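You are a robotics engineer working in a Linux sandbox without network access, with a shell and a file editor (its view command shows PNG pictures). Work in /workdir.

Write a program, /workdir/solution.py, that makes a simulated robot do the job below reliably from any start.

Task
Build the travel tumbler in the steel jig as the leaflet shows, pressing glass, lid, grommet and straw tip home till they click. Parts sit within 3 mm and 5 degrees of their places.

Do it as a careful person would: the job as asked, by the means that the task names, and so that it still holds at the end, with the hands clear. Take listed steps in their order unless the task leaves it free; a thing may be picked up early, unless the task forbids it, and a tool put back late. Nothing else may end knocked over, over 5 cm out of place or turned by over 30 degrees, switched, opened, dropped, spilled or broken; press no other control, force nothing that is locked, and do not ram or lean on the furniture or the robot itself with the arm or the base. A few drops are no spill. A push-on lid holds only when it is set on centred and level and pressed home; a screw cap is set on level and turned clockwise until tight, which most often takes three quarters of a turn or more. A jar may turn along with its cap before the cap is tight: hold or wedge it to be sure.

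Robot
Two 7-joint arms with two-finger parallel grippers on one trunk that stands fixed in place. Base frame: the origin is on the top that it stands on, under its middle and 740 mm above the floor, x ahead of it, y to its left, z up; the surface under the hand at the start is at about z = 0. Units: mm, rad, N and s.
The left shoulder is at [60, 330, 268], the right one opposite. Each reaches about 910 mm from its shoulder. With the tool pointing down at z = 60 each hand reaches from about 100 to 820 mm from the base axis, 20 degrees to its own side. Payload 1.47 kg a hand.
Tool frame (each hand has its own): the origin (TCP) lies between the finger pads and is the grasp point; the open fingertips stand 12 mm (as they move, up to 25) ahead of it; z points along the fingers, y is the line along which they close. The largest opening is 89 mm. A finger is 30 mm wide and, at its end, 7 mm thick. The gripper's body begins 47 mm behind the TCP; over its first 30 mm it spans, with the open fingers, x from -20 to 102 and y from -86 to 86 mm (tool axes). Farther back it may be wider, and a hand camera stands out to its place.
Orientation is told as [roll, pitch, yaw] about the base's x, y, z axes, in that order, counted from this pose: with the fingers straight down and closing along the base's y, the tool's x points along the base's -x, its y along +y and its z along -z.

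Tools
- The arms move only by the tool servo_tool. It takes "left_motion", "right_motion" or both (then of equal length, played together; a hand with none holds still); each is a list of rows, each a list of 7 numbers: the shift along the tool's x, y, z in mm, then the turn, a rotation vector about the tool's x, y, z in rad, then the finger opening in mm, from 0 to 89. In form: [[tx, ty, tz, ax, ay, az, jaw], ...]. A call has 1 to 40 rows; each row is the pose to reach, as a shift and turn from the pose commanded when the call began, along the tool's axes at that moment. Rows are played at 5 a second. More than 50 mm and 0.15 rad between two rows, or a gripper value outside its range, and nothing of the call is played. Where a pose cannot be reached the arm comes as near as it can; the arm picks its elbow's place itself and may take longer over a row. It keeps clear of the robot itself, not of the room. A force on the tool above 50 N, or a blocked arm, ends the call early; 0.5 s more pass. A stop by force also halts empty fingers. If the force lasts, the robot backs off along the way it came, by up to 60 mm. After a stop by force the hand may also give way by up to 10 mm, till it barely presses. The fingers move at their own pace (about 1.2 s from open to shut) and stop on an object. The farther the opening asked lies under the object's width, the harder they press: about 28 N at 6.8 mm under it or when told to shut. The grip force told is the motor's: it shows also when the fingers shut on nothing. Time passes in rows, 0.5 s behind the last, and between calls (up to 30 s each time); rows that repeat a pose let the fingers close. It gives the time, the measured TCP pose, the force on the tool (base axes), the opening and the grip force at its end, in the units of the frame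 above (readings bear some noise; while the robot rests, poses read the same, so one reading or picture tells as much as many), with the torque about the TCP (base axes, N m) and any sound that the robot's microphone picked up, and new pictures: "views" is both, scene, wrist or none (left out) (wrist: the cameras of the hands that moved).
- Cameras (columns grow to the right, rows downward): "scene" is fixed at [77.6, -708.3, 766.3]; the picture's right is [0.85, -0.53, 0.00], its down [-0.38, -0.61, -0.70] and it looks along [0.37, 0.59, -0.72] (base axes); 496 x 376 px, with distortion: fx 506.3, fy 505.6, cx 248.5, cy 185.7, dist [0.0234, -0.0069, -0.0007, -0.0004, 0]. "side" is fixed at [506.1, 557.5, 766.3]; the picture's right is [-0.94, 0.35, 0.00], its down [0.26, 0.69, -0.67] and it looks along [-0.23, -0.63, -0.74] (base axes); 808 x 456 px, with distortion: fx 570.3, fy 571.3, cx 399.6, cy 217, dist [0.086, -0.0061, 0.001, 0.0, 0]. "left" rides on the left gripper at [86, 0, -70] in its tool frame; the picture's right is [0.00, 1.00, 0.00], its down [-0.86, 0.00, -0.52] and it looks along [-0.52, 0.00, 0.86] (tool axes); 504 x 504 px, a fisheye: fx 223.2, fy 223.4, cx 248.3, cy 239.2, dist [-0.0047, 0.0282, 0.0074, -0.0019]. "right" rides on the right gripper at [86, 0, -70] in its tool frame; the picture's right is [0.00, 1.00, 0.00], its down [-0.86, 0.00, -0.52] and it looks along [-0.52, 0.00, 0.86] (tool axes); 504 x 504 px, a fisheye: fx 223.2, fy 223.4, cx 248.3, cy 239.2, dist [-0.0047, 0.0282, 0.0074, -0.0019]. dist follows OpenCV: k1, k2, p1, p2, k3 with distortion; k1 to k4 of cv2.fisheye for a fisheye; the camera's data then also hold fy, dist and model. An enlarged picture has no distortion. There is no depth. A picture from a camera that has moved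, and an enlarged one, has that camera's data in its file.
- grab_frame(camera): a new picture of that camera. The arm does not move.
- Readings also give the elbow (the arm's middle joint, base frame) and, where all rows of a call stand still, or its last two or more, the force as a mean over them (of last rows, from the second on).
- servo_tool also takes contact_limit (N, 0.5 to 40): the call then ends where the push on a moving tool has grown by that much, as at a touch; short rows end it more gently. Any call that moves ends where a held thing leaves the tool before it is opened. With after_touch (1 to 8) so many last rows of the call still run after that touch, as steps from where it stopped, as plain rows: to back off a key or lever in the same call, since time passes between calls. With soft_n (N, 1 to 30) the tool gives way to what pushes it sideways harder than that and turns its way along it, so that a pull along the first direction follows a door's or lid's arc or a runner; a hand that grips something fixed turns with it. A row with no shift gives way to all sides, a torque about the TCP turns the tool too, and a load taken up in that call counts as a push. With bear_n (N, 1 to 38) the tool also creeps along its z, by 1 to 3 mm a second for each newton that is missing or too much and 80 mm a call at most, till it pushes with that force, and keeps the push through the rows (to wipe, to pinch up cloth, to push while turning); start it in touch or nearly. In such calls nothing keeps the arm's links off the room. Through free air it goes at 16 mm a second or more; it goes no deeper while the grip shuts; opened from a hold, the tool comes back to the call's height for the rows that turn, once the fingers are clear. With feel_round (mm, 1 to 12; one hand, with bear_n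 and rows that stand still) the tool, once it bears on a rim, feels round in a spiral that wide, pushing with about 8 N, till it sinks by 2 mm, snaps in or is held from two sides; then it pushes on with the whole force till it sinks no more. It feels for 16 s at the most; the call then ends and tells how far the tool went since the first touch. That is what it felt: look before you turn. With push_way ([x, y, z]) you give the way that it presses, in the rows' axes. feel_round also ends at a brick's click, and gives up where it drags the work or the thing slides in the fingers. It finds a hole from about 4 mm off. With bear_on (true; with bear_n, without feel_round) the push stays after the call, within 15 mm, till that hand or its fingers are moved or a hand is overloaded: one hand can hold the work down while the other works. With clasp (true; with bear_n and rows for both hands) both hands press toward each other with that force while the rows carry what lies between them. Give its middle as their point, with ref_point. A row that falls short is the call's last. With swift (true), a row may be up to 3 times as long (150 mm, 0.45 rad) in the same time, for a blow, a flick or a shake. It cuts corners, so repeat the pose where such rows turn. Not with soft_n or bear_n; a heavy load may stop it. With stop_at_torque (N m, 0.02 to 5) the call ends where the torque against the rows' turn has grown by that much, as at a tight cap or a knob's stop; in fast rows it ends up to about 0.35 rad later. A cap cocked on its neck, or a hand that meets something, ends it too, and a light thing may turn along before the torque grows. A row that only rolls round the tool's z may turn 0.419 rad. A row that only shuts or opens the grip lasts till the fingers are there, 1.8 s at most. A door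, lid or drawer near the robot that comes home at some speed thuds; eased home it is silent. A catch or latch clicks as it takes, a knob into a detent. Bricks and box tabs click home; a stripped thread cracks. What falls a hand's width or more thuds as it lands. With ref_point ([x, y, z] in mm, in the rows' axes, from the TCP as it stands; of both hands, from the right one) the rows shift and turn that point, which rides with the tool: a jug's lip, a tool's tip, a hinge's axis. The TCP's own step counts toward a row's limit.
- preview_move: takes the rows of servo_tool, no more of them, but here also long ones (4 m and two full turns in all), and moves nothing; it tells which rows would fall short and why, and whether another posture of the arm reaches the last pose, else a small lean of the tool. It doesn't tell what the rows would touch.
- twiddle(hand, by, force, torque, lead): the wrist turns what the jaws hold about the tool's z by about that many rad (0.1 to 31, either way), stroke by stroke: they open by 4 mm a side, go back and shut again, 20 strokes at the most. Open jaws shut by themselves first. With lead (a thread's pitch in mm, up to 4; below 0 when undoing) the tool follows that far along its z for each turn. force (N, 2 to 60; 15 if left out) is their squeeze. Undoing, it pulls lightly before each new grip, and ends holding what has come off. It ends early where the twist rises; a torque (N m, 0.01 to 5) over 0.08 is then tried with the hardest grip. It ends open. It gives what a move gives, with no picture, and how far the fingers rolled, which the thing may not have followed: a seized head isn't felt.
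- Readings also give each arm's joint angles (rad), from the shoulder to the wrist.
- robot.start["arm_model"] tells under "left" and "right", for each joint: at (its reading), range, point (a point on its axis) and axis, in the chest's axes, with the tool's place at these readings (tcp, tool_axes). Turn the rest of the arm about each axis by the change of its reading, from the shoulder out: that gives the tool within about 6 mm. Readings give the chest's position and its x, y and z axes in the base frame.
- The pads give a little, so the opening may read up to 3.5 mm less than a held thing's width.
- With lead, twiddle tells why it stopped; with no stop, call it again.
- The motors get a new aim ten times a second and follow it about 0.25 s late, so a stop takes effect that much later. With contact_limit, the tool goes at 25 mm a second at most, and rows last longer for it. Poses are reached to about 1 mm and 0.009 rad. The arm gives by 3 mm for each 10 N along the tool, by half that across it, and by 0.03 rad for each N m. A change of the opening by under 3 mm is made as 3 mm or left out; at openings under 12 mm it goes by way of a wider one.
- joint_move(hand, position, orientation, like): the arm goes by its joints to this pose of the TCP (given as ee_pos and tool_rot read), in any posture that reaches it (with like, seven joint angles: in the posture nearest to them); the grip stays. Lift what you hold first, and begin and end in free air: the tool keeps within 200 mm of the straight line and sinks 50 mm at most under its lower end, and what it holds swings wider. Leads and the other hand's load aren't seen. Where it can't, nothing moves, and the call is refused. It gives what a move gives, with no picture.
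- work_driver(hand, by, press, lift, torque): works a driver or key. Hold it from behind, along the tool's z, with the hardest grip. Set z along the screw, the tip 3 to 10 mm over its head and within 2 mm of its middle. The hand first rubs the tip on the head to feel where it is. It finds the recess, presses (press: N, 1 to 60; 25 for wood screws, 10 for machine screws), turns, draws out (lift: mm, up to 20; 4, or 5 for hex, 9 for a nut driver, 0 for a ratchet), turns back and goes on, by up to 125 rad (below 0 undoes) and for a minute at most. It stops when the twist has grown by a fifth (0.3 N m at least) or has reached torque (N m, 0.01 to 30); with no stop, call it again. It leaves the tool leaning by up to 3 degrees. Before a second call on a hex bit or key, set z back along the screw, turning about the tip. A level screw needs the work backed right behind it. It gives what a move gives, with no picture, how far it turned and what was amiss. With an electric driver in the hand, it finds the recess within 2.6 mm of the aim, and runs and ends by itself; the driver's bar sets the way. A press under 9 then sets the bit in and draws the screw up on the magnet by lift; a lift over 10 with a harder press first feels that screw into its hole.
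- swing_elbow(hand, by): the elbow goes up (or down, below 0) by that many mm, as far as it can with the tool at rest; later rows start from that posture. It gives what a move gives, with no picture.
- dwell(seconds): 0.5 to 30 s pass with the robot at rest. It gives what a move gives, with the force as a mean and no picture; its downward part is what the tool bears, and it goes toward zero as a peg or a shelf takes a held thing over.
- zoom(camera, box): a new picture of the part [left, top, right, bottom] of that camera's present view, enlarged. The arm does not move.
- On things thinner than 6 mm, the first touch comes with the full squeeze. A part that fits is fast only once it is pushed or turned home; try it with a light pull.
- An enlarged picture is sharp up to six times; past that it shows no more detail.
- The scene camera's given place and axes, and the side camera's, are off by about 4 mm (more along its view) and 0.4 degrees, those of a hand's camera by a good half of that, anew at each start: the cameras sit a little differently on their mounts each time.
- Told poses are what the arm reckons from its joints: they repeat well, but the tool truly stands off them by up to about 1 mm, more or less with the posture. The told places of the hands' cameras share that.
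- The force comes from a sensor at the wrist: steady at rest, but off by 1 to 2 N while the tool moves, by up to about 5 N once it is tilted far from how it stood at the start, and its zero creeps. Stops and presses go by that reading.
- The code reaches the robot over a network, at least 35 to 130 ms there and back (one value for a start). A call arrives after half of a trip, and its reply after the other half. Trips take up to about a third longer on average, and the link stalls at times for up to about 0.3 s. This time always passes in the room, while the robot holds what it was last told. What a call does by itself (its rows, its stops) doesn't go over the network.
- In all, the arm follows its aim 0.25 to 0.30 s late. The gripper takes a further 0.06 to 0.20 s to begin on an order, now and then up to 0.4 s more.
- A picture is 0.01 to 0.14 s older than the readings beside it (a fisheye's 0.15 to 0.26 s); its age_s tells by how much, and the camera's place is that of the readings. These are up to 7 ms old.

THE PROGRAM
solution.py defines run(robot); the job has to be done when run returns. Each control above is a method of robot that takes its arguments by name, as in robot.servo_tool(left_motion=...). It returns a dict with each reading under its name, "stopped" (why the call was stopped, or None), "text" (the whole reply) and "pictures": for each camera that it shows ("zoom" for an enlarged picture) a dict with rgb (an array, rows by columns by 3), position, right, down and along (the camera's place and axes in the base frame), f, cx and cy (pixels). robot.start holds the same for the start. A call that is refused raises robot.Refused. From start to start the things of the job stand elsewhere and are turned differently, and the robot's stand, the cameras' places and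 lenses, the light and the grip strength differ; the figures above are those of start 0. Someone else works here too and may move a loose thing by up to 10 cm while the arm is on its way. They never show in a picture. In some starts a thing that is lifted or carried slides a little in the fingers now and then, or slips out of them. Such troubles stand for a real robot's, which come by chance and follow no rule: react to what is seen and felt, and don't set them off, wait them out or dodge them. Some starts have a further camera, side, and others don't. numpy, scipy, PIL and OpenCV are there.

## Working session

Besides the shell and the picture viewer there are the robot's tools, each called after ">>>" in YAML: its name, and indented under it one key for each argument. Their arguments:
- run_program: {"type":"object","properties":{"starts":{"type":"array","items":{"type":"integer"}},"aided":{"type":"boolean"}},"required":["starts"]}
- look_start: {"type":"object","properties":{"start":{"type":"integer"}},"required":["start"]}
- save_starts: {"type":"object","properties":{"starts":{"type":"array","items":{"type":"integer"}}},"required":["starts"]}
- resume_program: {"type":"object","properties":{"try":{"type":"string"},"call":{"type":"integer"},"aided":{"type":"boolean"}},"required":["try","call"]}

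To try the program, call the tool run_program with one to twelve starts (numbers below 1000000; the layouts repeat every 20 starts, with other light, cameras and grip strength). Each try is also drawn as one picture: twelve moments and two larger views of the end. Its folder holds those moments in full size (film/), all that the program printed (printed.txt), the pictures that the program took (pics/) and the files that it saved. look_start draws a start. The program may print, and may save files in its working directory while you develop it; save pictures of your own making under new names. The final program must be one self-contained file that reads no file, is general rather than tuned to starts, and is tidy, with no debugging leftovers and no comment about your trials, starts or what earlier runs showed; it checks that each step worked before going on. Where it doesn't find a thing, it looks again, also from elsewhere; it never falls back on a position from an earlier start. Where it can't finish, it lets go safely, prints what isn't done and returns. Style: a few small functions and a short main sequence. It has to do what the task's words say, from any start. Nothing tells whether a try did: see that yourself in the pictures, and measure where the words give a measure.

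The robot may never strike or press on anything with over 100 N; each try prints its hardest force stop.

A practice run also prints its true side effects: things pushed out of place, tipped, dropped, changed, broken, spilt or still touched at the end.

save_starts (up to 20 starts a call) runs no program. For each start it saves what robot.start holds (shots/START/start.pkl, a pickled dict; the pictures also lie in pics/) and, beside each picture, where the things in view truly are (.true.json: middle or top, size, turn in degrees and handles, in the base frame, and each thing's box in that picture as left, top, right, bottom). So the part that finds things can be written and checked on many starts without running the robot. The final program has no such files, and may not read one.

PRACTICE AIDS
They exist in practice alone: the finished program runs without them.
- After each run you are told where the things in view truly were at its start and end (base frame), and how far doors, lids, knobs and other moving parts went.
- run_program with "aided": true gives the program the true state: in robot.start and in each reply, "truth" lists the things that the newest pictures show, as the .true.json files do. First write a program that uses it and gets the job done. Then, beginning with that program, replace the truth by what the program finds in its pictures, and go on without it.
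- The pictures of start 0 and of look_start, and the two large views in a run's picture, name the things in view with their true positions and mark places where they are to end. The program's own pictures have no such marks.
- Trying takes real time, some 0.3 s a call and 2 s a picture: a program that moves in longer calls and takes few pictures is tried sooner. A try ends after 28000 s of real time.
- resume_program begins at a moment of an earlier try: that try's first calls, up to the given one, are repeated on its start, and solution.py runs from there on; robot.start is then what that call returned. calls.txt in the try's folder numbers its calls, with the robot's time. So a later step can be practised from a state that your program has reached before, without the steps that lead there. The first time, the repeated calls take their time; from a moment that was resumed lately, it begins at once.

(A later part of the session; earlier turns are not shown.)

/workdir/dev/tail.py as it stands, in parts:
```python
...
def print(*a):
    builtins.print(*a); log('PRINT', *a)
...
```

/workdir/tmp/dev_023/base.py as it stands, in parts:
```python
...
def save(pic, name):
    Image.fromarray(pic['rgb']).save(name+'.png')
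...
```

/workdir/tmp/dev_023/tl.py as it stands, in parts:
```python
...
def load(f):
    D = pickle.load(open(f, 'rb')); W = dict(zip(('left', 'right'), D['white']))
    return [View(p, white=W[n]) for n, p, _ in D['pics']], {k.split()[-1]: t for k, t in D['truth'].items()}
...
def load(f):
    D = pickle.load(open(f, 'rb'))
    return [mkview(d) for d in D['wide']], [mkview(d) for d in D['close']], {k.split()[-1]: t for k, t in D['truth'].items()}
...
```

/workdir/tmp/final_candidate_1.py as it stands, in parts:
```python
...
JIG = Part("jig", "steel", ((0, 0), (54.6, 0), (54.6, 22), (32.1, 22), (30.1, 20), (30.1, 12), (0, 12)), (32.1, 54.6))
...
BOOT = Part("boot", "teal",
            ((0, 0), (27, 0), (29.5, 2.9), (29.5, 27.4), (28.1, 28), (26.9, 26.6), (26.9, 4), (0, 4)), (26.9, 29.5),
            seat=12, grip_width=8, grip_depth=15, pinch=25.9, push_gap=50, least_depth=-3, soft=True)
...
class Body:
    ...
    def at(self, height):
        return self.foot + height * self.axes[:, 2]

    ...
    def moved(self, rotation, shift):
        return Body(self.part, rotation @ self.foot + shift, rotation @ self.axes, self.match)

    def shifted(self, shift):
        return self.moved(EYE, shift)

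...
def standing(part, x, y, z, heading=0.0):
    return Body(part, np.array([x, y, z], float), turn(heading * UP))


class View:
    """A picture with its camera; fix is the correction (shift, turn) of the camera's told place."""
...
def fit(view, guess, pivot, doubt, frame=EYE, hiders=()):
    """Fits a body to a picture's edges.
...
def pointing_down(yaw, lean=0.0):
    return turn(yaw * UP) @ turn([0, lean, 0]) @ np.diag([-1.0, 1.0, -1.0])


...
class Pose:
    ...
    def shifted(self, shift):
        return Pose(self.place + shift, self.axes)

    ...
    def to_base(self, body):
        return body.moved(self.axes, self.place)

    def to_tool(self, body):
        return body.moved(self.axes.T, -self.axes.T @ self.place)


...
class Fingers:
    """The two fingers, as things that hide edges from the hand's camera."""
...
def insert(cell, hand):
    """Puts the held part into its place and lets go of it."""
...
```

View /workdir/runs/038_start209/film.png

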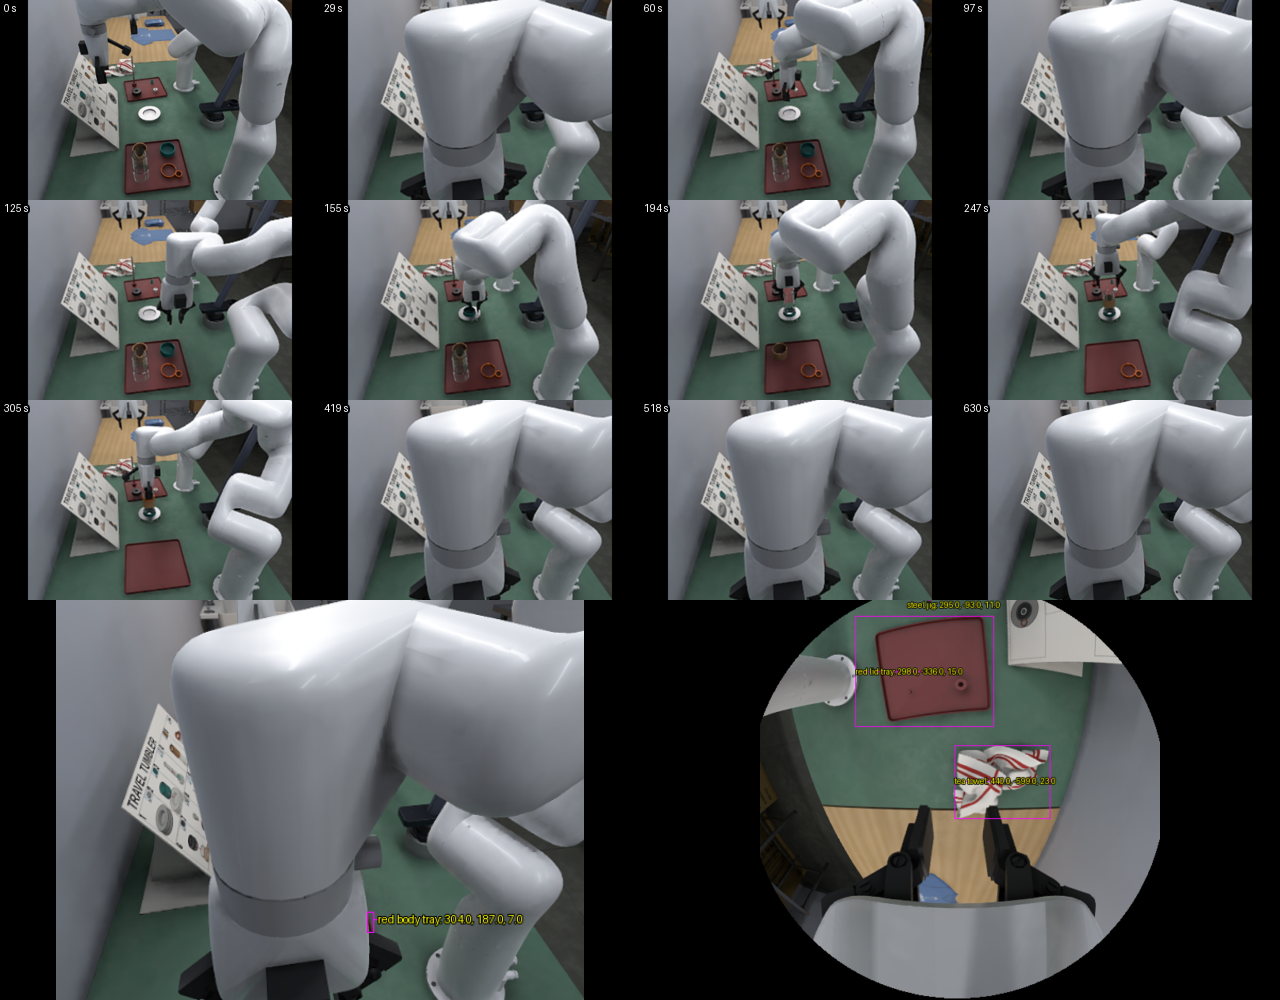

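View /workdir/runs/038_start202/film.png

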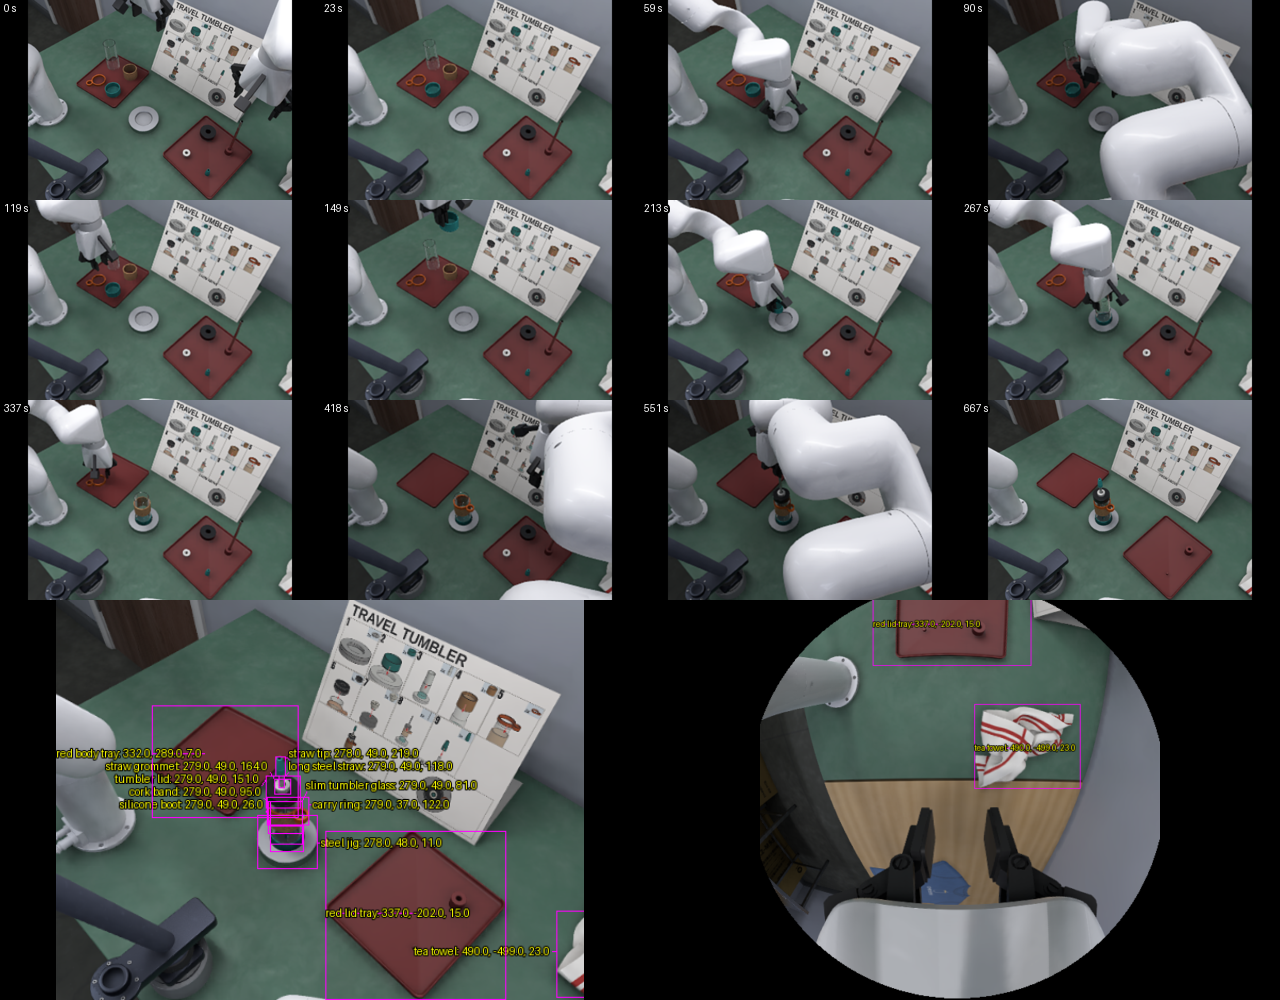

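```bash
cd /workdir && ls runs/038_start209 && head -5 runs/038_start209/calls.txt | cut -c1-300 && cat runs/038_start209/printed.txt | head -20; for r in runs/038_start2*; do echo $r $(grep -c -i snap $r/calls.txt) $(grep -c -i -E "thud|pop|crack" $r/calls.txt); done
```

```text
calls.txt
film
film.png
pics
printed.txt
solution.py
1 1.1 s servo_tool
2 2.1 s servo_tool
3 6.6 s servo_tool
4 11.0 s servo_tool
5 14.5 s servo_tool
Trying again: the lid is not where it was
Trying again: the hand met something on its way down
The tumbler is built.
runs/038_start200 0 0
runs/038_start201 0 0
runs/038_start202 0 0
runs/038_start203 0 0
runs/038_start204 0 0
runs/038_start205 0 0
runs/038_start206 0 0
runs/038_start207 0 0
runs/038_start208 0 0
runs/038_start209 0 0
runs/038_start210 0 0
runs/038_start211 0 0
```

```bash
cd /workdir && ls runs/038_start209/pics | grep png | tr '\n' ' ' | cut -c1-2500; echo; awk '{print}' runs/038_start209/calls.txt | grep -v servo_tool | tr '\n' ';' | cut -c1-3000; echo; cat dev/tail.py | head -70; cat dev/build.sh
```

```text
000_left.png 000_right.png 000_scene.png 000_side.png 008_left.png 009_right.png 011_zoom.png 013_zoom.png 017_zoom.png 019_zoom.png 025_zoom.png 029_zoom.png 033_zoom.png 036_zoom.png 041_zoom.png 048_zoom.png 052_zoom.png 056_zoom.png 060_zoom.png 064_zoom.png 073_zoom.png 082_zoom.png 095_zoom.png 100_zoom.png 102_zoom.png 111_zoom.png 127_zoom.png 132_zoom.png 140_zoom.png 150_zoom.png 154_zoom.png 162_zoom.png 171_zoom.png 195_zoom.png 200_zoom.png 210_zoom.png 214_zoom.png 216_zoom.png 226_zoom.png 228_zoom.png 230_zoom.png 232_zoom.png 234_zoom.png 240_zoom.png 249_zoom.png 265_zoom.png 269_zoom.png 277_zoom.png 285_zoom.png 298_zoom.png 302_zoom.png 304_zoom.png 312_zoom.png 321_zoom.png 325_zoom.png 326_zoom.png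 330_zoom.png 338_zoom.png 355_zoom.png 358_zoom.png 359_zoom.png 366_zoom.png 

6 14.6 s grab_frame;7 14.7 s grab_frame;9 17.2 s zoom;11 19.0 s zoom;14 24.5 s zoom;16 26.3 s zoom;20 39.1 s zoom;23 48.0 s zoom;26 54.8 s zoom;29 59.8 s zoom;32 65.6 s zoom;37 81.4 s zoom;40 90.2 s zoom;43 96.8 s zoom;46 102.0 s zoom;49 107.5 s zoom;56 130.7 s zoom;63 142.1 s zoom;74 156.9 s zoom;78 164.3 s zoom;80 165.7 s zoom;88 181.0 s zoom;102 204.4 s zoom;106 214.6 s zoom;113 227.8 s zoom;121 246.8 s zoom;125 258.6 s zoom;132 272.6 s zoom;140 283.3 s zoom;162 310.2 s zoom;167 320.2 s zoom;175 345.2 s zoom;179 351.1 s zoom;181 353.1 s zoom;190 374.2 s zoom;192 376.0 s zoom;194 378.7 s zoom;196 380.7 s zoom;198 382.8 s zoom;203 410.8 s zoom;211 427.5 s zoom;226 446.8 s zoom;230 458.3 s zoom;237 470.9 s zoom;245 482.2 s zoom;257 496.4 s zoom;261 502.7 s zoom;263 504.1 s zoom;270 518.0 s zoom;279 544.4 s zoom;282 549.9 s zoom;283 550.2 s zoom;287 563.6 s zoom;294 577.8 s zoom;311 599.1 s zoom;314 604.5 s zoom;315 604.8 s zoom;321 619.8 s zoom;



# ---- development logging (not part of the final program)
import builtins, pickle, time, functools, traceback
from PIL import Image
np.set_printoptions(precision=1, suppress=True, linewidth=250)
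_S = dict(depth=0, n=0, truth={}, t0=time.process_time(), cell=None)
def log(*a):
    with open('log.txt', 'a') as f: builtins.print(' '*_S['depth'], *a, file=f)
def print(*a):
    builtins.print(*a); log('PRINT', *a)
def _short(x):
    if isinstance(x, Part): return x.name
    if isinstance(x, Hand): return x.name
    if isinstance(x, Body): return '%s@%s t%.0f m%.2f' % (x.part.name, x.middle, np.degrees(x.tilt), x.match)
    if isinstance(x, (float, np.floating)): return '%.2f' % x
    if isinstance(x, (bool, np.bool_, int)): return str(x)
    if isinstance(x, dict): return _short(list(x))
    if isinstance(x, (tuple, list)): return '(' + ','.join(_short(y) for y in x) + ')'
    return ''
def _wrap(name):
    f = globals()[name]
    @functools.wraps(f)
    def g(*a, **k):
        if a and isinstance(a[0], Cell): _S['cell'] = a[0]
        log('>', name, *[s for s in map(_short, a) if s], 'call', _S['n']); _S['depth'] += 1
        try: r = f(*a, **k)
        except Exception as e:
            log('!', name, type(e).__name__, e); raise
        finally: _S['depth'] -= 1
        if r is not None and _short(r): log('<', name, _short(r))
        if name == 'calibrate': log('  fix', a[1].fix*[1, 1, 1, 1e3, 1e3, 1e3], 'jig', a[0].things[JIG].foot)
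        return r
    globals()[name] = g
for _n in 'survey search calibrate choose_grasp pick sight line_up bear_down insert lower push_home settle install recover put_back aim_loop plumb follow_jig locate examine drag withdraw'.split():
    if _n in globals(): _wrap(_n)
_servo = Link.servo
def servo(self, **o):
    r = _servo(self, **o); R = self.readings; _S['n'] += 1
    h = 'left' if 'left_motion' in o else 'right'; rows = o[h+'_motion']
    extra = [l[:150] for l in R['text'].split('\n') if not l.startswith(('left_', 'right_', 'chest', 'time_s', 'left joints', 'right joints'))]
    extra = ' | '.join(extra).split(': the force on the tool changed')[0]
    log('.', h[0], len(rows), 't%.0f' % R['time_s'], R[h+'_ee_pos'], np.degrees(R[h+'_tool_rot']), 'F', R[h+'_ft_force'], 'gap', R[h+'_finger_gap'], R[h+'_grip_force'], 'e%d' % R[h+'_elbow'][2], extra)
    return r
Link.servo = servo
def _centre(t):
    a = np.radians(t['yaw']); return np.array(t['centre']) - 11.5*np.array([np.cos(a), np.sin(a), 0])*('ring' in t['name'])
_fit = fit
def fit(view, guess, pivot, doubt, frame=EYE, hiders=()):
    t = time.process_time(); b = _fit(view, guess, pivot, doubt, frame, hiders); t = time.process_time()-t
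    T = _S['truth'].get(b.part.name.split()[-1]); c = b.at(b.part.height/2)
    log('fit', b.part.name, 'm%.2f' % b.match, 'mid', c, 'moved', c-guess.at(b.part.height/2), 'tilt', np.degrees(unit(b.axes[:, 2])[:2]), 'head %.0f' % np.degrees(bearing(b.axes[:, 0])) if b.part.loop else '',
        *(('ERR', c-_centre(T), 'T', T['tilt'], T['yaw']) if T else ()), '#%d %.1fs' % (_S['n'], t))
    im = (255*np.clip(view.rgb/255, 0, 1)**.7).astype(np.uint8)
    for u in view.pixels(b.edges(view.eye, hiders)[0]): cv2.circle(im, tuple((u*16).astype(int)), 10, (255, 255, 0), -1, cv2.LINE_AA, 4)
    nm = 'fit%03d_%s' % (_S['n'], b.part.name.split()[-1]); Image.fromarray(im).save(nm+'.jpg', quality=88)
    d = dict(view.__dict__); d['rgb'] = d['rgb'].astype(np.float16)
    H = [('F', h.pose.place, h.pose.axes, h.gap) if isinstance(h, Fingers) else (h.part.name, h.foot, h.axes) for h in hiders]
    pickle.dump(dict(view=d, guess=(guess.part.name, guess.foot, guess.axes), pivot=pivot, doubt=doubt, frame=frame, hiders=H, truth=T, result=(b.foot, b.axes, b.match)), open(nm+'.pkl', 'wb'))
    return b
_least = least_squares
def least_squares(*a, **k):
    r = _least(*a, **k); log('calib worst %.1f' % np.abs(r.fun).max()); return r
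_likeliest = Plan.likeliest
def likeliest(self, views, part, *a):
    r = _likeliest(self, views, part, *a); log('likeliest', part.name, r[0], '%.2f' % r[1]); return r
Plan.likeliest = likeliest
class _Spy:
    def __init__(s, robot): s.r = robot
    def __getattr__(s, k):
cd /workdir; cat dev/vision.py dev/finder.py dev/motion.py dev/job.py > solution.py
[ "$1" = final ] || cat dev/tail.py >> solution.py
python -c "import solution"; rm -rf __pycache__
```

```bash
cd /workdir && sed -n 172,204p runs/038_start209/calls.txt | tr '\n' ';'; echo; python - <<'E'
from PIL import Image
import json
n=[210,214,216,226,228,230,232,234,240]
W=Image.new('RGB',(1260,1260))
for i,k in enumerate(n):
    im=Image.open(f'runs/038_start209/pics/{k:03d}_zoom.png').convert('RGB').resize((420,420))
    W.paste(im,((i%3)*420,(i//3)*420))
    print(k,json.load(open(f'runs/038_start209/pics/{k:03d}_zoom.json')).get('position'))
W.save('tmp/m209.png')
E
sh dev/build.sh
```

```text
172 333.4 s servo_tool;173 339.3 s servo_tool;174 345.1 s servo_tool;175 345.2 s zoom;176 346.9 s servo_tool;177 349.6 s servo_tool;178 351.0 s servo_tool;179 351.1 s zoom;180 353.0 s servo_tool;181 353.1 s zoom;182 354.5 s servo_tool;183 356.9 s servo_tool;184 362.8 s servo_tool;185 367.4 s servo_tool;186 368.5 s servo_tool;187 369.7 s servo_tool;188 371.8 s servo_tool;189 374.1 s servo_tool;190 374.2 s zoom;191 375.9 s servo_tool;192 376.0 s zoom;193 378.6 s servo_tool;194 378.7 s zoom;195 380.6 s servo_tool;196 380.7 s zoom;197 382.7 s servo_tool;198 382.8 s zoom;199 396.7 s servo_tool;200 398.9 s servo_tool;201 404.8 s servo_tool;202 410.6 s servo_tool;203 410.8 s zoom;204 412.1 s servo_tool;
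210 [349.0, -194.9, 146.6]
214 [308.7, -261.0, 399.5]
216 [389.0, -150.9, 399.4]
226 [290.2, -333.0, 399.8]
228 [370.4, -222.8, 399.8]
230 [203.5, -423.6, 399.6]
232 [329.8, -494.5, 399.5]
234 [456.1, -380.4, 399.9]
240 [293.4, -255.2, 128.1]
```

View /workdir/tmp/m209.png

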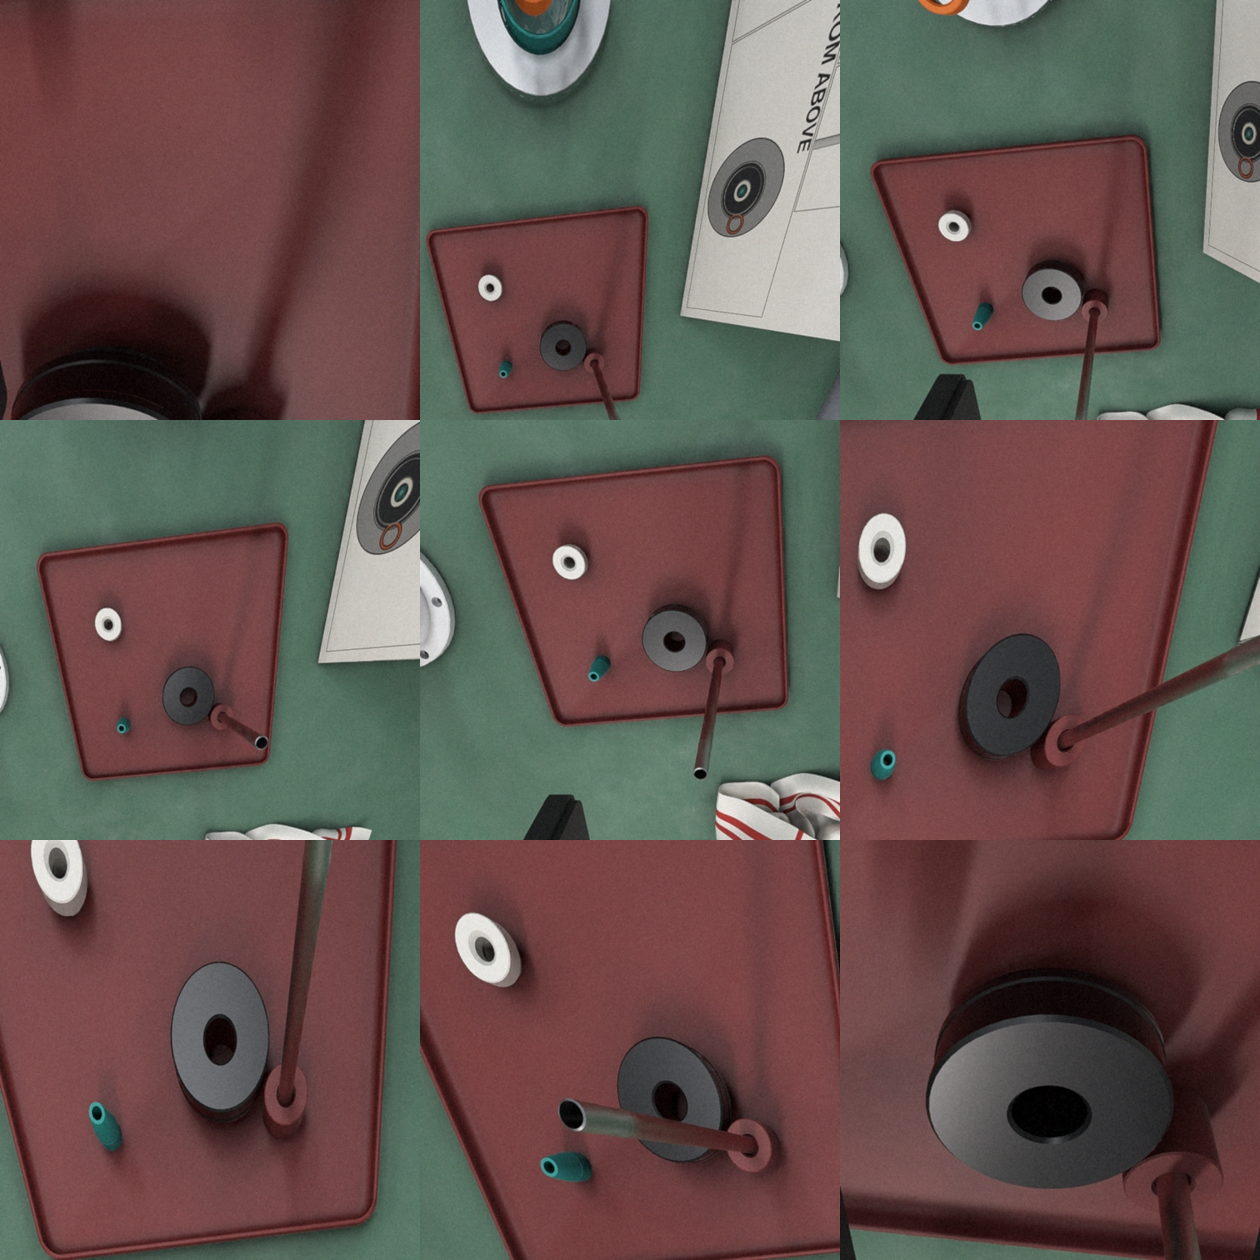

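>>> run_program:
  starts: [209,202]
  aided: true

```text
start 209: the program ran to its end; ended at 600 s after 311 calls; force stops 0; side effects: none; picture: runs/039_start209/film.png
truly, at the start (base frame, mm): steel jig middle [295.0, -93.0, 11.0], turned 87.0 degrees; silicone boot middle [248.0, 142.0, 19.0], turned 89.0 degrees; cork band middle [358.0, 139.0, 26.0], turned 89.0 degrees; carry ring middle [250.0, 234.0, 11.0], turned 149.0 degrees; long steel straw middle [357.0, -375.0, 103.0], turned 96.0 degrees; slim tumbler glass middle [360.0, 233.0, 70.0], turned 89.0 degrees; tumbler lid middle [348.0, -284.0, 19.0], turned 96.0 degrees; straw grommet middle [238.0, -295.0, 15.0], turned 96.0 degrees; straw tip middle [247.0, -386.0, 21.0], turned 96.0 degrees; tumbler leaflet middle [545.0, -111.0, 133.0], turned -88.0 degrees; red lid tray middle [298.0, -336.0, 15.0], turned -84.0 degrees; red body tray middle [304.0, 187.0, 7.0], turned -91.0 degrees; tea towel middle [440.0, -599.0, 23.0], its own corners [[573.0, -512.0, 22.0], [556.0, -596.0, 1.0], [343.0, -636.0, 1.0], [463.0, -572.0, 45.0]], 24% lying open
truly, at the end (base frame, mm): steel jig middle [295.0, -93.0, 11.0], turned 87.0 degrees; silicone boot middle [295.0, -93.0, 26.0], turned 87.0 degrees; cork band middle [295.0, -93.0, 95.0], turned 95.0 degrees; carry ring middle [295.0, -104.0, 122.0], turned -89.0 degrees; long steel straw middle [295.0, -93.0, 118.0], turned 96.0 degrees; slim tumbler glass middle [295.0, -93.0, 81.0], turned 89.0 degrees; tumbler lid middle [295.0, -93.0, 151.0], turned 96.0 degrees; straw grommet middle [295.0, -93.0, 164.0], turned 139.0 degrees; straw tip middle [295.0, -93.0, 219.0], turned 81.0 degrees; tea towel middle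 [440.0, -599.0, 23.0], its own corners [[573.0, -512.0, 22.0], [556.0, -596.0, 1.0], [343.0, -636.0, 1.0], [463.0, -572.0, 45.0]], 24% lying open; red lid tray middle [298.0, -336.0, 15.0], turned -84.0 degrees; red body tray middle [304.0, 187.0, 7.0], turned -91.0 degrees
The tumbler is built.

start 202: the program ran to its end; ended at 551 s after 287 calls; force stops 0; side effects: none; picture: runs/039_start202/film.png
truly, at the start (base frame, mm): steel jig middle [278.0, 48.0, 11.0], turned -41.0 degrees; silicone boot middle [286.0, 234.0, 19.0], turned 100.0 degrees; cork band middle [394.0, 252.0, 26.0], turned 100.0 degrees; carry ring middle [270.0, 325.0, 11.0], turned 160.0 degrees; long steel straw middle [391.0, -249.0, 103.0], turned 88.0 degrees; slim tumbler glass middle [379.0, 345.0, 70.0], turned 100.0 degrees; tumbler lid middle [393.0, -157.0, 19.0], turned 88.0 degrees; straw grommet middle [283.0, -154.0, 15.0], turned 88.0 degrees; straw tip middle [281.0, -246.0, 21.0], turned 88.0 degrees; red lid tray middle [337.0, -202.0, 15.0], turned -92.0 degrees; tumbler leaflet middle [591.0, 15.0, 133.0], turned -85.0 degrees; tea towel middle [490.0, -499.0, 23.0], its own corners [[623.0, -412.0, 22.0], [606.0, -496.0, 1.0], [393.0, -536.0, 1.0], [514.0, -472.0, 45.0]], 24% lying open; red body tray middle [332.0, 289.0, 7.0], turned -80.0 degrees
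truly, at the end (base frame, mm): steel jig middle [278.0, 48.0, 11.0], turned -41.0 degrees; silicone boot middle [279.0, 48.0, 26.0], turned 97.0 degrees; cork band middle [279.0, 47.0, 95.0], turned 99.0 degrees; carry ring middle [279.0, 36.0, 122.0], turned -88.0 degrees; long steel straw middle [280.0, 48.0, 118.0], turned 82.0 degrees; slim tumbler glass middle [279.0, 48.0, 81.0], turned 100.0 degrees; tumbler lid middle [279.0, 48.0, 151.0], turned 88.0 degrees; straw grommet middle [279.0, 48.0, 164.0], turned 89.0 degrees; straw tip middle [279.0, 48.0, 219.0], turned 89.0 degrees; tea towel middle [490.0, -499.0, 23.0], its own corners [[623.0, -412.0, 22.0], [606.0, -496.0, 1.0], [393.0, -536.0, 1.0], [514.0, -472.0, 45.0]], 24% lying open; red body tray middle [332.0, 289.0, 7.0], turned -80.0 degrees; red lid tray middle [337.0, -202.0, 15.0], turned -92.0 degrees
The tumbler is built.
```

```bash
cd /workdir && cat dev/probe.sh; cat > solution.py <<'E'
def run(robot):
    print(robot.start["text"][:1500])
    for c in ("right", "scene", "side"):
        try:
            robot.grab_frame(camera=c)
        except Exception as e:
            print(e)
E
sed -n 48,100p runs/038_start202/calls.txt | tr '\n' ';'; ls runs/038_start202/pics | grep png | sed -n 18,45p | tr '\n' ' '
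```

```text
cd /workdir; sh dev/build.sh; cat dev/probe_base.py $1 >> solution.py
48 101.2 s zoom;49 103.8 s servo_tool;50 107.9 s servo_tool;51 110.0 s servo_tool;52 112.9 s servo_tool;53 118.8 s servo_tool;54 124.5 s servo_tool;55 124.7 s zoom;56 126.1 s servo_tool;57 129.0 s servo_tool;58 131.0 s servo_tool;59 133.1 s servo_tool;60 134.2 s servo_tool;61 136.3 s servo_tool;62 136.4 s zoom;63 138.6 s servo_tool;64 138.8 s zoom;65 140.9 s servo_tool;66 141.1 s zoom;67 143.3 s servo_tool;68 143.4 s zoom;69 147.0 s servo_tool;70 148.9 s servo_tool;71 149.1 s zoom;72 150.8 s servo_tool;73 150.9 s zoom;74 153.5 s servo_tool;75 159.3 s servo_tool;76 161.2 s servo_tool;77 162.7 s servo_tool;78 162.8 s zoom;79 164.7 s servo_tool;80 165.8 s servo_tool;81 166.0 s zoom;82 168.4 s servo_tool;83 168.6 s zoom;84 170.5 s servo_tool;85 170.6 s zoom;86 172.2 s servo_tool;87 172.3 s zoom;88 185.9 s servo_tool;89 189.2 s servo_tool;90 194.9 s servo_tool;91 200.6 s servo_tool;92 200.9 s zoom;93 202.2 s servo_tool;94 204.9 s servo_tool;95 206.8 s servo_tool;96 208.9 s servo_tool;97 210.0 s servo_tool;98 213.1 s servo_tool;99 214.6 s servo_tool;100 214.7 s zoom;055_zoom.png 059_zoom.png 063_zoom.png 072_zoom.png 081_zoom.png 083_zoom.png 086_zoom.png 088_zoom.png 092_zoom.png 094_zoom.png 100_zoom.png 103_zoom.png 106_zoom.png 108_zoom.png 110_zoom.png 117_zoom.png 126_zoom.png 136_zoom.png 140_zoom.png 149_zoom.png 177_zoom.png 181_zoom.png 189_zoom.png 198_zoom.png 203_zoom.png 210_zoom.png 219_zoom.png 232_zoom.png 
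```

>>> resume_program:
  try: "038_start209"
  call: 185
  aided: true

```text
start 209: the program ran to its end; ended at 368 s after 3 calls; force stops 0; side effects: tumbler straw is still touched; picture: runs/040_start209/film.png
truly, at the start (base frame, mm): steel jig middle [295.0, -93.0, 11.0], turned 87.0 degrees; silicone boot middle [248.0, 142.0, 19.0], turned 89.0 degrees; cork band middle [358.0, 139.0, 26.0], turned 89.0 degrees; carry ring middle [250.0, 234.0, 11.0], turned 149.0 degrees; long steel straw middle [357.0, -375.0, 103.0], turned 96.0 degrees; slim tumbler glass middle [360.0, 233.0, 70.0], turned 89.0 degrees; tumbler lid middle [348.0, -284.0, 19.0], turned 96.0 degrees; straw grommet middle [238.0, -295.0, 15.0], turned 96.0 degrees; straw tip middle [247.0, -386.0, 21.0], turned 96.0 degrees; tumbler leaflet middle [545.0, -111.0, 133.0], turned -88.0 degrees; red lid tray middle [298.0, -336.0, 15.0], turned -84.0 degrees; red body tray middle [304.0, 187.0, 7.0], turned -91.0 degrees; tea towel middle [440.0, -599.0, 23.0], its own corners [[573.0, -512.0, 22.0], [556.0, -596.0, 1.0], [343.0, -636.0, 1.0], [463.0, -572.0, 45.0]], 24% lying open
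truly, at the end (base frame, mm): steel jig middle [295.0, -93.0, 11.0], turned 86.0 degrees; silicone boot middle [295.0, -94.0, 26.0], turned 86.0 degrees; cork band middle [296.0, -93.0, 95.0], turned 89.0 degrees; carry ring middle [296.0, -104.0, 122.0], turned -90.0 degrees; long steel straw middle [357.0, -375.0, 102.0], turned 96.0 degrees; slim tumbler glass middle [295.0, -94.0, 81.0], turned 89.0 degrees; tumbler lid middle [319.0, -356.0, 19.0], turned 94.0 degrees; straw grommet middle [238.0, -295.0, 15.0], turned 96.0 degrees; straw tip middle [247.0, -386.0, 21.0], turned 96.0 degrees; red lid tray middle [298.0, -336.0, 15.0], turned -84.0 degrees; tea towel middle [440.0, -599.0, 23.0], its own corners [[573.0, -512.0, 22.0], [556.0, -596.0, 1.0], [343.0, -636.0, 1.0], [463.0, -572.0, 45.0]], 24% lying open; tumbler leaflet middle [545.0, -111.0, 133.0], turned -88.0 degrees; red body tray middle [304.0, 187.0, 7.0], turned -91.0 degrees
time_s: 367.4
left_ee_pos: [349.3, 480.1, 327.4]
left_tool_rot: [0.002, 0.002, 1.572]
left_ft_force: [-0.3, 0.5, -0.6]
left_torque: [-0.06, -0.04, 0.0]
left_finger_gap: 64.0
left_grip_force: 0.1
left_joint angles: [-0.415, -0.518, -0.047, 2.238, -0.023, 1.426, -2.023]
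left_elbow: [-32.0, 292.0, 549.0]
right_ee_pos: [317.5, -353.1, 113.8]
right_tool_rot: [0.003, -0.099, -0.791]
right_ft_force: [0.3, -0.3, 0.9]
right_torque: [0.02, -0.02, 0.01]
right_finger_gap: 76.7
right_grip_force: 0.0
right_joint angles: [0.391, -0.73, -0.517, 2.962, -0.553, 0.843, -1.998]
right_elbow: [-78.9, -416.1, 517.1]
right joints allow a turn about the tool's z of: [6.109, -1.571]
chest position: [0.0, -0.1, 268.0]
chest axes: [[1.0, 0.0, 0.0], [0.0, 1.0, 0.0], [0.0, 0.0, 1.0]]
stopped in row 20 (right hand): the force on the tool changed by as much as was asked; the commanded pose now lies on the row's line, as far along as the tool got
```

```bash
cd /workdir && python - <<'E'
from PIL import Image
import json
n=[72,81,83,86,88,92,94,100,103,106,108,117]
W=Image.new('RGB',(1280,960))
for i,k in enumerate(n):
    im=Image.open(f'runs/038_start202/pics/{k:03d}_zoom.png').convert('RGB').resize((320,320))
    W.paste(im,((i%4)*320,(i//4)*320))
    print(k,json.load(open(f'runs/038_start202/pics/{k:03d}_zoom.json')).get('position'))
W.save('tmp/m202.png')
E
```

```text
72 [258.3, 146.1, 151.7]
81 [252.5, -11.2, 160.2]
83 [252.5, -11.2, 160.2]
86 [240.8, -10.1, 160.3]
88 [264.3, -10.4, 160.9]
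92 [290.6, 28.0, 490.8]
94 [370.5, -81.7, 491.4]
100 [290.2, 212.6, 401.7]
103 [370.8, 102.4, 400.7]
106 [370.0, 329.8, 400.8]
108 [221.7, 410.6, 400.7]
117 [327.7, 229.5, 150.2]
```

View /workdir/tmp/m202.png

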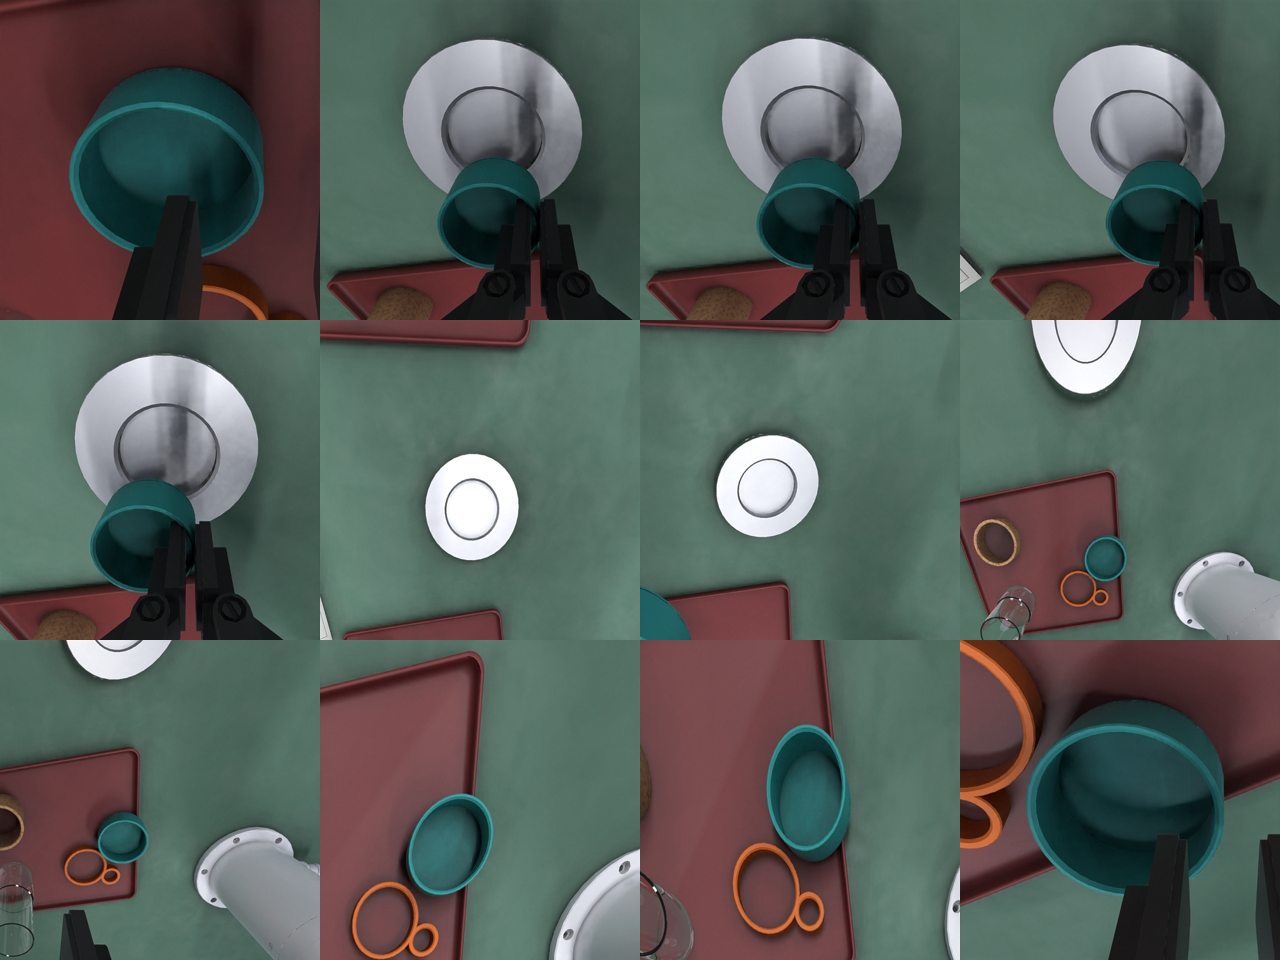

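```bash
cd /workdir && cat > solution.py <<'E'
def run(robot):
    s = robot.start
    print({k: s.get(k) for k in ("time_s", "left_ee_pos", "left_tool_rot", "left_finger_gap", "left_grip_force", "stopped")})
    print([l for l in s["text"].splitlines() if not l.startswith(("left", "right", "chest"))])
    r = robot.grab_frame(camera="left")
    for t in r["truth"]:
        if "boot" in t["name"]:
            print({k: v for k, v in t.items() if k in ("centre", "tilt", "yaw", "name")})
E
```

```text
(no output)
```

>>> resume_program:
  try: "038_start202"
  call: 61
  aided: true

```text
start 202: the program ran to its end; ended at 136 s after 1 calls; force stops 0; side effects: tumbler boot is still touched; picture: runs/041_start202/film.png
truly, at the start (base frame, mm): steel jig middle [278.0, 48.0, 11.0], turned -41.0 degrees; silicone boot middle [286.0, 234.0, 19.0], turned 100.0 degrees; cork band middle [394.0, 252.0, 26.0], turned 100.0 degrees; carry ring middle [270.0, 325.0, 11.0], turned 160.0 degrees; long steel straw middle [391.0, -249.0, 103.0], turned 88.0 degrees; slim tumbler glass middle [379.0, 345.0, 70.0], turned 100.0 degrees; tumbler lid middle [393.0, -157.0, 19.0], turned 88.0 degrees; straw grommet middle [283.0, -154.0, 15.0], turned 88.0 degrees; straw tip middle [281.0, -246.0, 21.0], turned 88.0 degrees; red lid tray middle [337.0, -202.0, 15.0], turned -92.0 degrees; tumbler leaflet middle [591.0, 15.0, 133.0], turned -85.0 degrees; tea towel middle [490.0, -499.0, 23.0], its own corners [[623.0, -412.0, 22.0], [606.0, -496.0, 1.0], [393.0, -536.0, 1.0], [514.0, -472.0, 45.0]], 24% lying open; red body tray middle [332.0, 289.0, 7.0], turned -80.0 degrees
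truly, at the end (base frame, mm): steel jig middle [278.0, 48.0, 11.0], turned -41.0 degrees; silicone boot middle [278.0, 77.0, 57.0], turned 102.0 degrees; cork band middle [394.0, 252.0, 26.0], turned 100.0 degrees; carry ring middle [270.0, 325.0, 11.0], turned 160.0 degrees; long steel straw middle [391.0, -249.0, 103.0], turned 88.0 degrees; slim tumbler glass middle [379.0, 345.0, 70.0], turned 100.0 degrees; tumbler lid middle [393.0, -157.0, 19.0], turned 88.0 degrees; straw grommet middle [283.0, -154.0, 15.0], turned 88.0 degrees; straw tip middle [281.0, -246.0, 21.0], turned 88.0 degrees; red body tray middle [332.0, 289.0, 7.0], turned -80.0 degrees; red lid tray middle [337.0, -202.0, 15.0], turned -92.0 degrees; tumbler leaflet middle [591.0, 15.0, 133.0], turned -85.0 degrees; tea towel middle [490.0, -499.0, 23.0], its own corners [[623.0, -412.0, 22.0], [606.0, -496.0, 1.0], [393.0, -536.0, 1.0], [514.0, -472.0, 45.0]], 24% lying open
{'time_s': 136.3, 'left_ee_pos': [252.3, 75.1, 89.2], 'left_tool_rot': [0.002, 0.003, 1.572], 'left_finger_gap': 5.2, 'left_grip_force': 26.6, 'stopped': None}
['time_s: 136.3']
{'name': 'silicone boot', 'centre': [278.0, 76.0, 58.0], 'yaw': 102.0, 'tilt': 0}
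```

>>> resume_program:
  try: "038_start202"
  call: 75
  aided: true

```text
start 202: the program ran to its end; ended at 161 s after 1 calls; force stops 0; side effects: tumbler boot is still touched; picture: runs/042_start202/film.png
truly, at the start (base frame, mm): steel jig middle [278.0, 48.0, 11.0], turned -41.0 degrees; silicone boot middle [286.0, 234.0, 19.0], turned 100.0 degrees; cork band middle [394.0, 252.0, 26.0], turned 100.0 degrees; carry ring middle [270.0, 325.0, 11.0], turned 160.0 degrees; long steel straw middle [391.0, -249.0, 103.0], turned 88.0 degrees; slim tumbler glass middle [379.0, 345.0, 70.0], turned 100.0 degrees; tumbler lid middle [393.0, -157.0, 19.0], turned 88.0 degrees; straw grommet middle [283.0, -154.0, 15.0], turned 88.0 degrees; straw tip middle [281.0, -246.0, 21.0], turned 88.0 degrees; red lid tray middle [337.0, -202.0, 15.0], turned -92.0 degrees; tumbler leaflet middle [591.0, 15.0, 133.0], turned -85.0 degrees; tea towel middle [490.0, -499.0, 23.0], its own corners [[623.0, -412.0, 22.0], [606.0, -496.0, 1.0], [393.0, -536.0, 1.0], [514.0, -472.0, 45.0]], 24% lying open; red body tray middle [332.0, 289.0, 7.0], turned -80.0 degrees
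truly, at the end (base frame, mm): steel jig middle [278.0, 48.0, 11.0], turned -41.0 degrees; silicone boot middle [285.0, 232.0, 224.0], turned 99.0 degrees; cork band middle [394.0, 252.0, 26.0], turned 100.0 degrees; carry ring middle [270.0, 325.0, 11.0], turned 160.0 degrees; long steel straw middle [391.0, -249.0, 103.0], turned 88.0 degrees; slim tumbler glass middle [379.0, 345.0, 70.0], turned 100.0 degrees; tumbler lid middle [393.0, -157.0, 19.0], turned 88.0 degrees; straw grommet middle [283.0, -154.0, 15.0], turned 88.0 degrees; straw tip middle [281.0, -246.0, 21.0], turned 88.0 degrees; red body tray middle [332.0, 289.0, 7.0], turned -80.0 degrees; tea towel middle [490.0, -499.0, 23.0], its own corners [[623.0, -412.0, 22.0], [606.0, -496.0, 1.0], [393.0, -536.0, 1.0], [514.0, -472.0, 45.0]], 24% lying open; tumbler leaflet middle [591.0, 15.0, 133.0], turned -85.0 degrees; red lid tray middle [337.0, -202.0, 15.0], turned -92.0 degrees
{'time_s': 161.1, 'left_ee_pos': [259.6, 232.7, 252.3], 'left_tool_rot': [0.002, 0.003, 1.572], 'left_finger_gap': 4.4, 'left_grip_force': 25.9, 'stopped': None}
['time_s: 161.1']
{'name': 'silicone boot', 'centre': [285.0, 232.0, 224.0], 'yaw': 99.0, 'tilt': 0}
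```

```bash
cd /workdir && cp tmp/final_candidate_1.py tmp/fc1.py && cat > tmp/o202.py <<'E'
import sys, json; sys.path.insert(0,'tmp')
from fc1 import *
from PIL import Image
np.set_printoptions(precision=2, suppress=True)
def pic(run,n):
    d=json.load(open(f'runs/{run}/pics/{n}.json')); d={k:(np.array(v) if isinstance(v,list) else v) for k,v in d.items()}
    d['rgb']=np.array(Image.open(f'runs/{run}/pics/{n}.png').convert('RGB')); return d
run='038_start202'
f=pic(run,'000_left'); h=np.median(f['rgb'][420:470,170:330],axis=(0,1)); white=h/h.mean()
ims=[]
for n in ('081','086','088'):
    p=pic(run,n+'_zoom'); print({k:v for k,v in p.items() if k!='rgb'})
    v=View(p,np.zeros(6),white)
    pose=Pose(p['position']+[0,86,-70],pointing_down(np.pi/2))
    part=BOOT; fingers=Fingers(pose,5.2)
    held=standing(BOOT,pose.place[0]+25.9,pose.place[1],pose.place[2]-25.2-13)
    print('gap squash', np.clip(5.2/8,0.712,1))
    for sq in (1,0.712):
        t=pose.to_tool(held); hh=pose.to_base(t.moved(np.diag([1,sq,1]),0))
        for slide in (0,6,12):
            g=hh.shifted(-slide*hh.axes[:,2]); pivot=hh.at(28-7.5)
            s=fit(v,g,pivot,[2.5,0.6,3,0.05,0.06,0],pointing_down(pose.yaw),[fingers])
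            print(n,sq,slide,'m%.2f'%s.match,s.middle,np.degrees(s.tilt))
    j=standing(JIG,278,48,0)
    fj=fit(v,j,j.top,[2.5,2.5,.5,.002,.002,0],hiders=[fingers,s]); print('jig',fj.match,fj.foot)
E
python tmp/o202.py 2>&1 | cut -c1-250
```

```text
{'position': array([252.5, -11.2, 160.2]), 'right': array([-1., -0.,  0.]), 'down': array([-0.  ,  0.86,  0.51]), 'along': array([-0.  ,  0.51, -0.86]), 'f': 376.0, 'cx': 335.0, 'cy': 273.7, 'age_s': 0.222}
gap squash 0.712
081 1 0 m0.25 [276.87  75.08  58.55] 2.411251603632206
081 1 6 m0.36 [276.69  78.79  52.46] 2.2592769442131044
081 1 12 m0.37 [276.28  82.86  50.23] 5.8953505109440405
081 0.712 0 m0.32 [272.    67.9   68.37] 3.2067379125484337
081 0.712 6 m0.32 [272.77  71.93  65.44] 6.114336523280374
081 0.712 12 m0.35 [273.34  73.67  62.34] 7.466441846155168
jig 0.8878923766816144 [276.47  47.28  -0.07]
{'position': array([240.8, -10.1, 160.3]), 'right': array([-1., -0.,  0.]), 'down': array([-0.  ,  0.86,  0.51]), 'along': array([-0.  ,  0.51, -0.86]), 'f': 355.9, 'cx': 371.9, 'cy': 276.2, 'age_s': 0.224}
gap squash 0.712
086 1 0 m0.28 [266.7   75.99  58.68] 5.253632085373821
086 1 6 m0.33 [264.91  80.86  53.09] 1.8508567338442423
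086 1 12 m0.37 [263.94  83.34  51.67] 6.009601893037783
086 0.712 0 m0.37 [260.45  69.21  68.54] 2.3762828822598676
086 0.712 6 m0.35 [261.22  72.51  66.21] 6.568883518768515
086 0.712 12 m0.33 [260.81  74.19  63.3 ] 2.9603823338629276
jig 0.8913043478260869 [276.61  46.86   0.14]
{'position': array([264.3, -10.4, 160.9]), 'right': array([-1., -0.,  0.]), 'down': array([-0.  ,  0.86,  0.51]), 'along': array([-0.  ,  0.51, -0.86]), 'f': 385.0, 'cx': 295.5, 'cy': 276.1, 'age_s': 0.212}
gap squash 0.712
088 1 0 m0.26 [288.51  75.32  60.85] 1.53488091439593
088 1 6 m0.30 [288.38  79.87  54.02] 0.5151556452347658
088 1 12 m0.33 [287.71  82.28  51.05] 4.277535895265828
088 0.712 0 m0.41 [283.66  68.77  68.84] 6.256145541227836
088 0.712 6 m0.38 [284.8   71.49  66.11] 6.231785402556366
088 0.712 12 m0.35 [283.02  74.34  62.95] 1.2465876644656282
jig 0.9136363636363637 [276.43  46.98   0.27]
```

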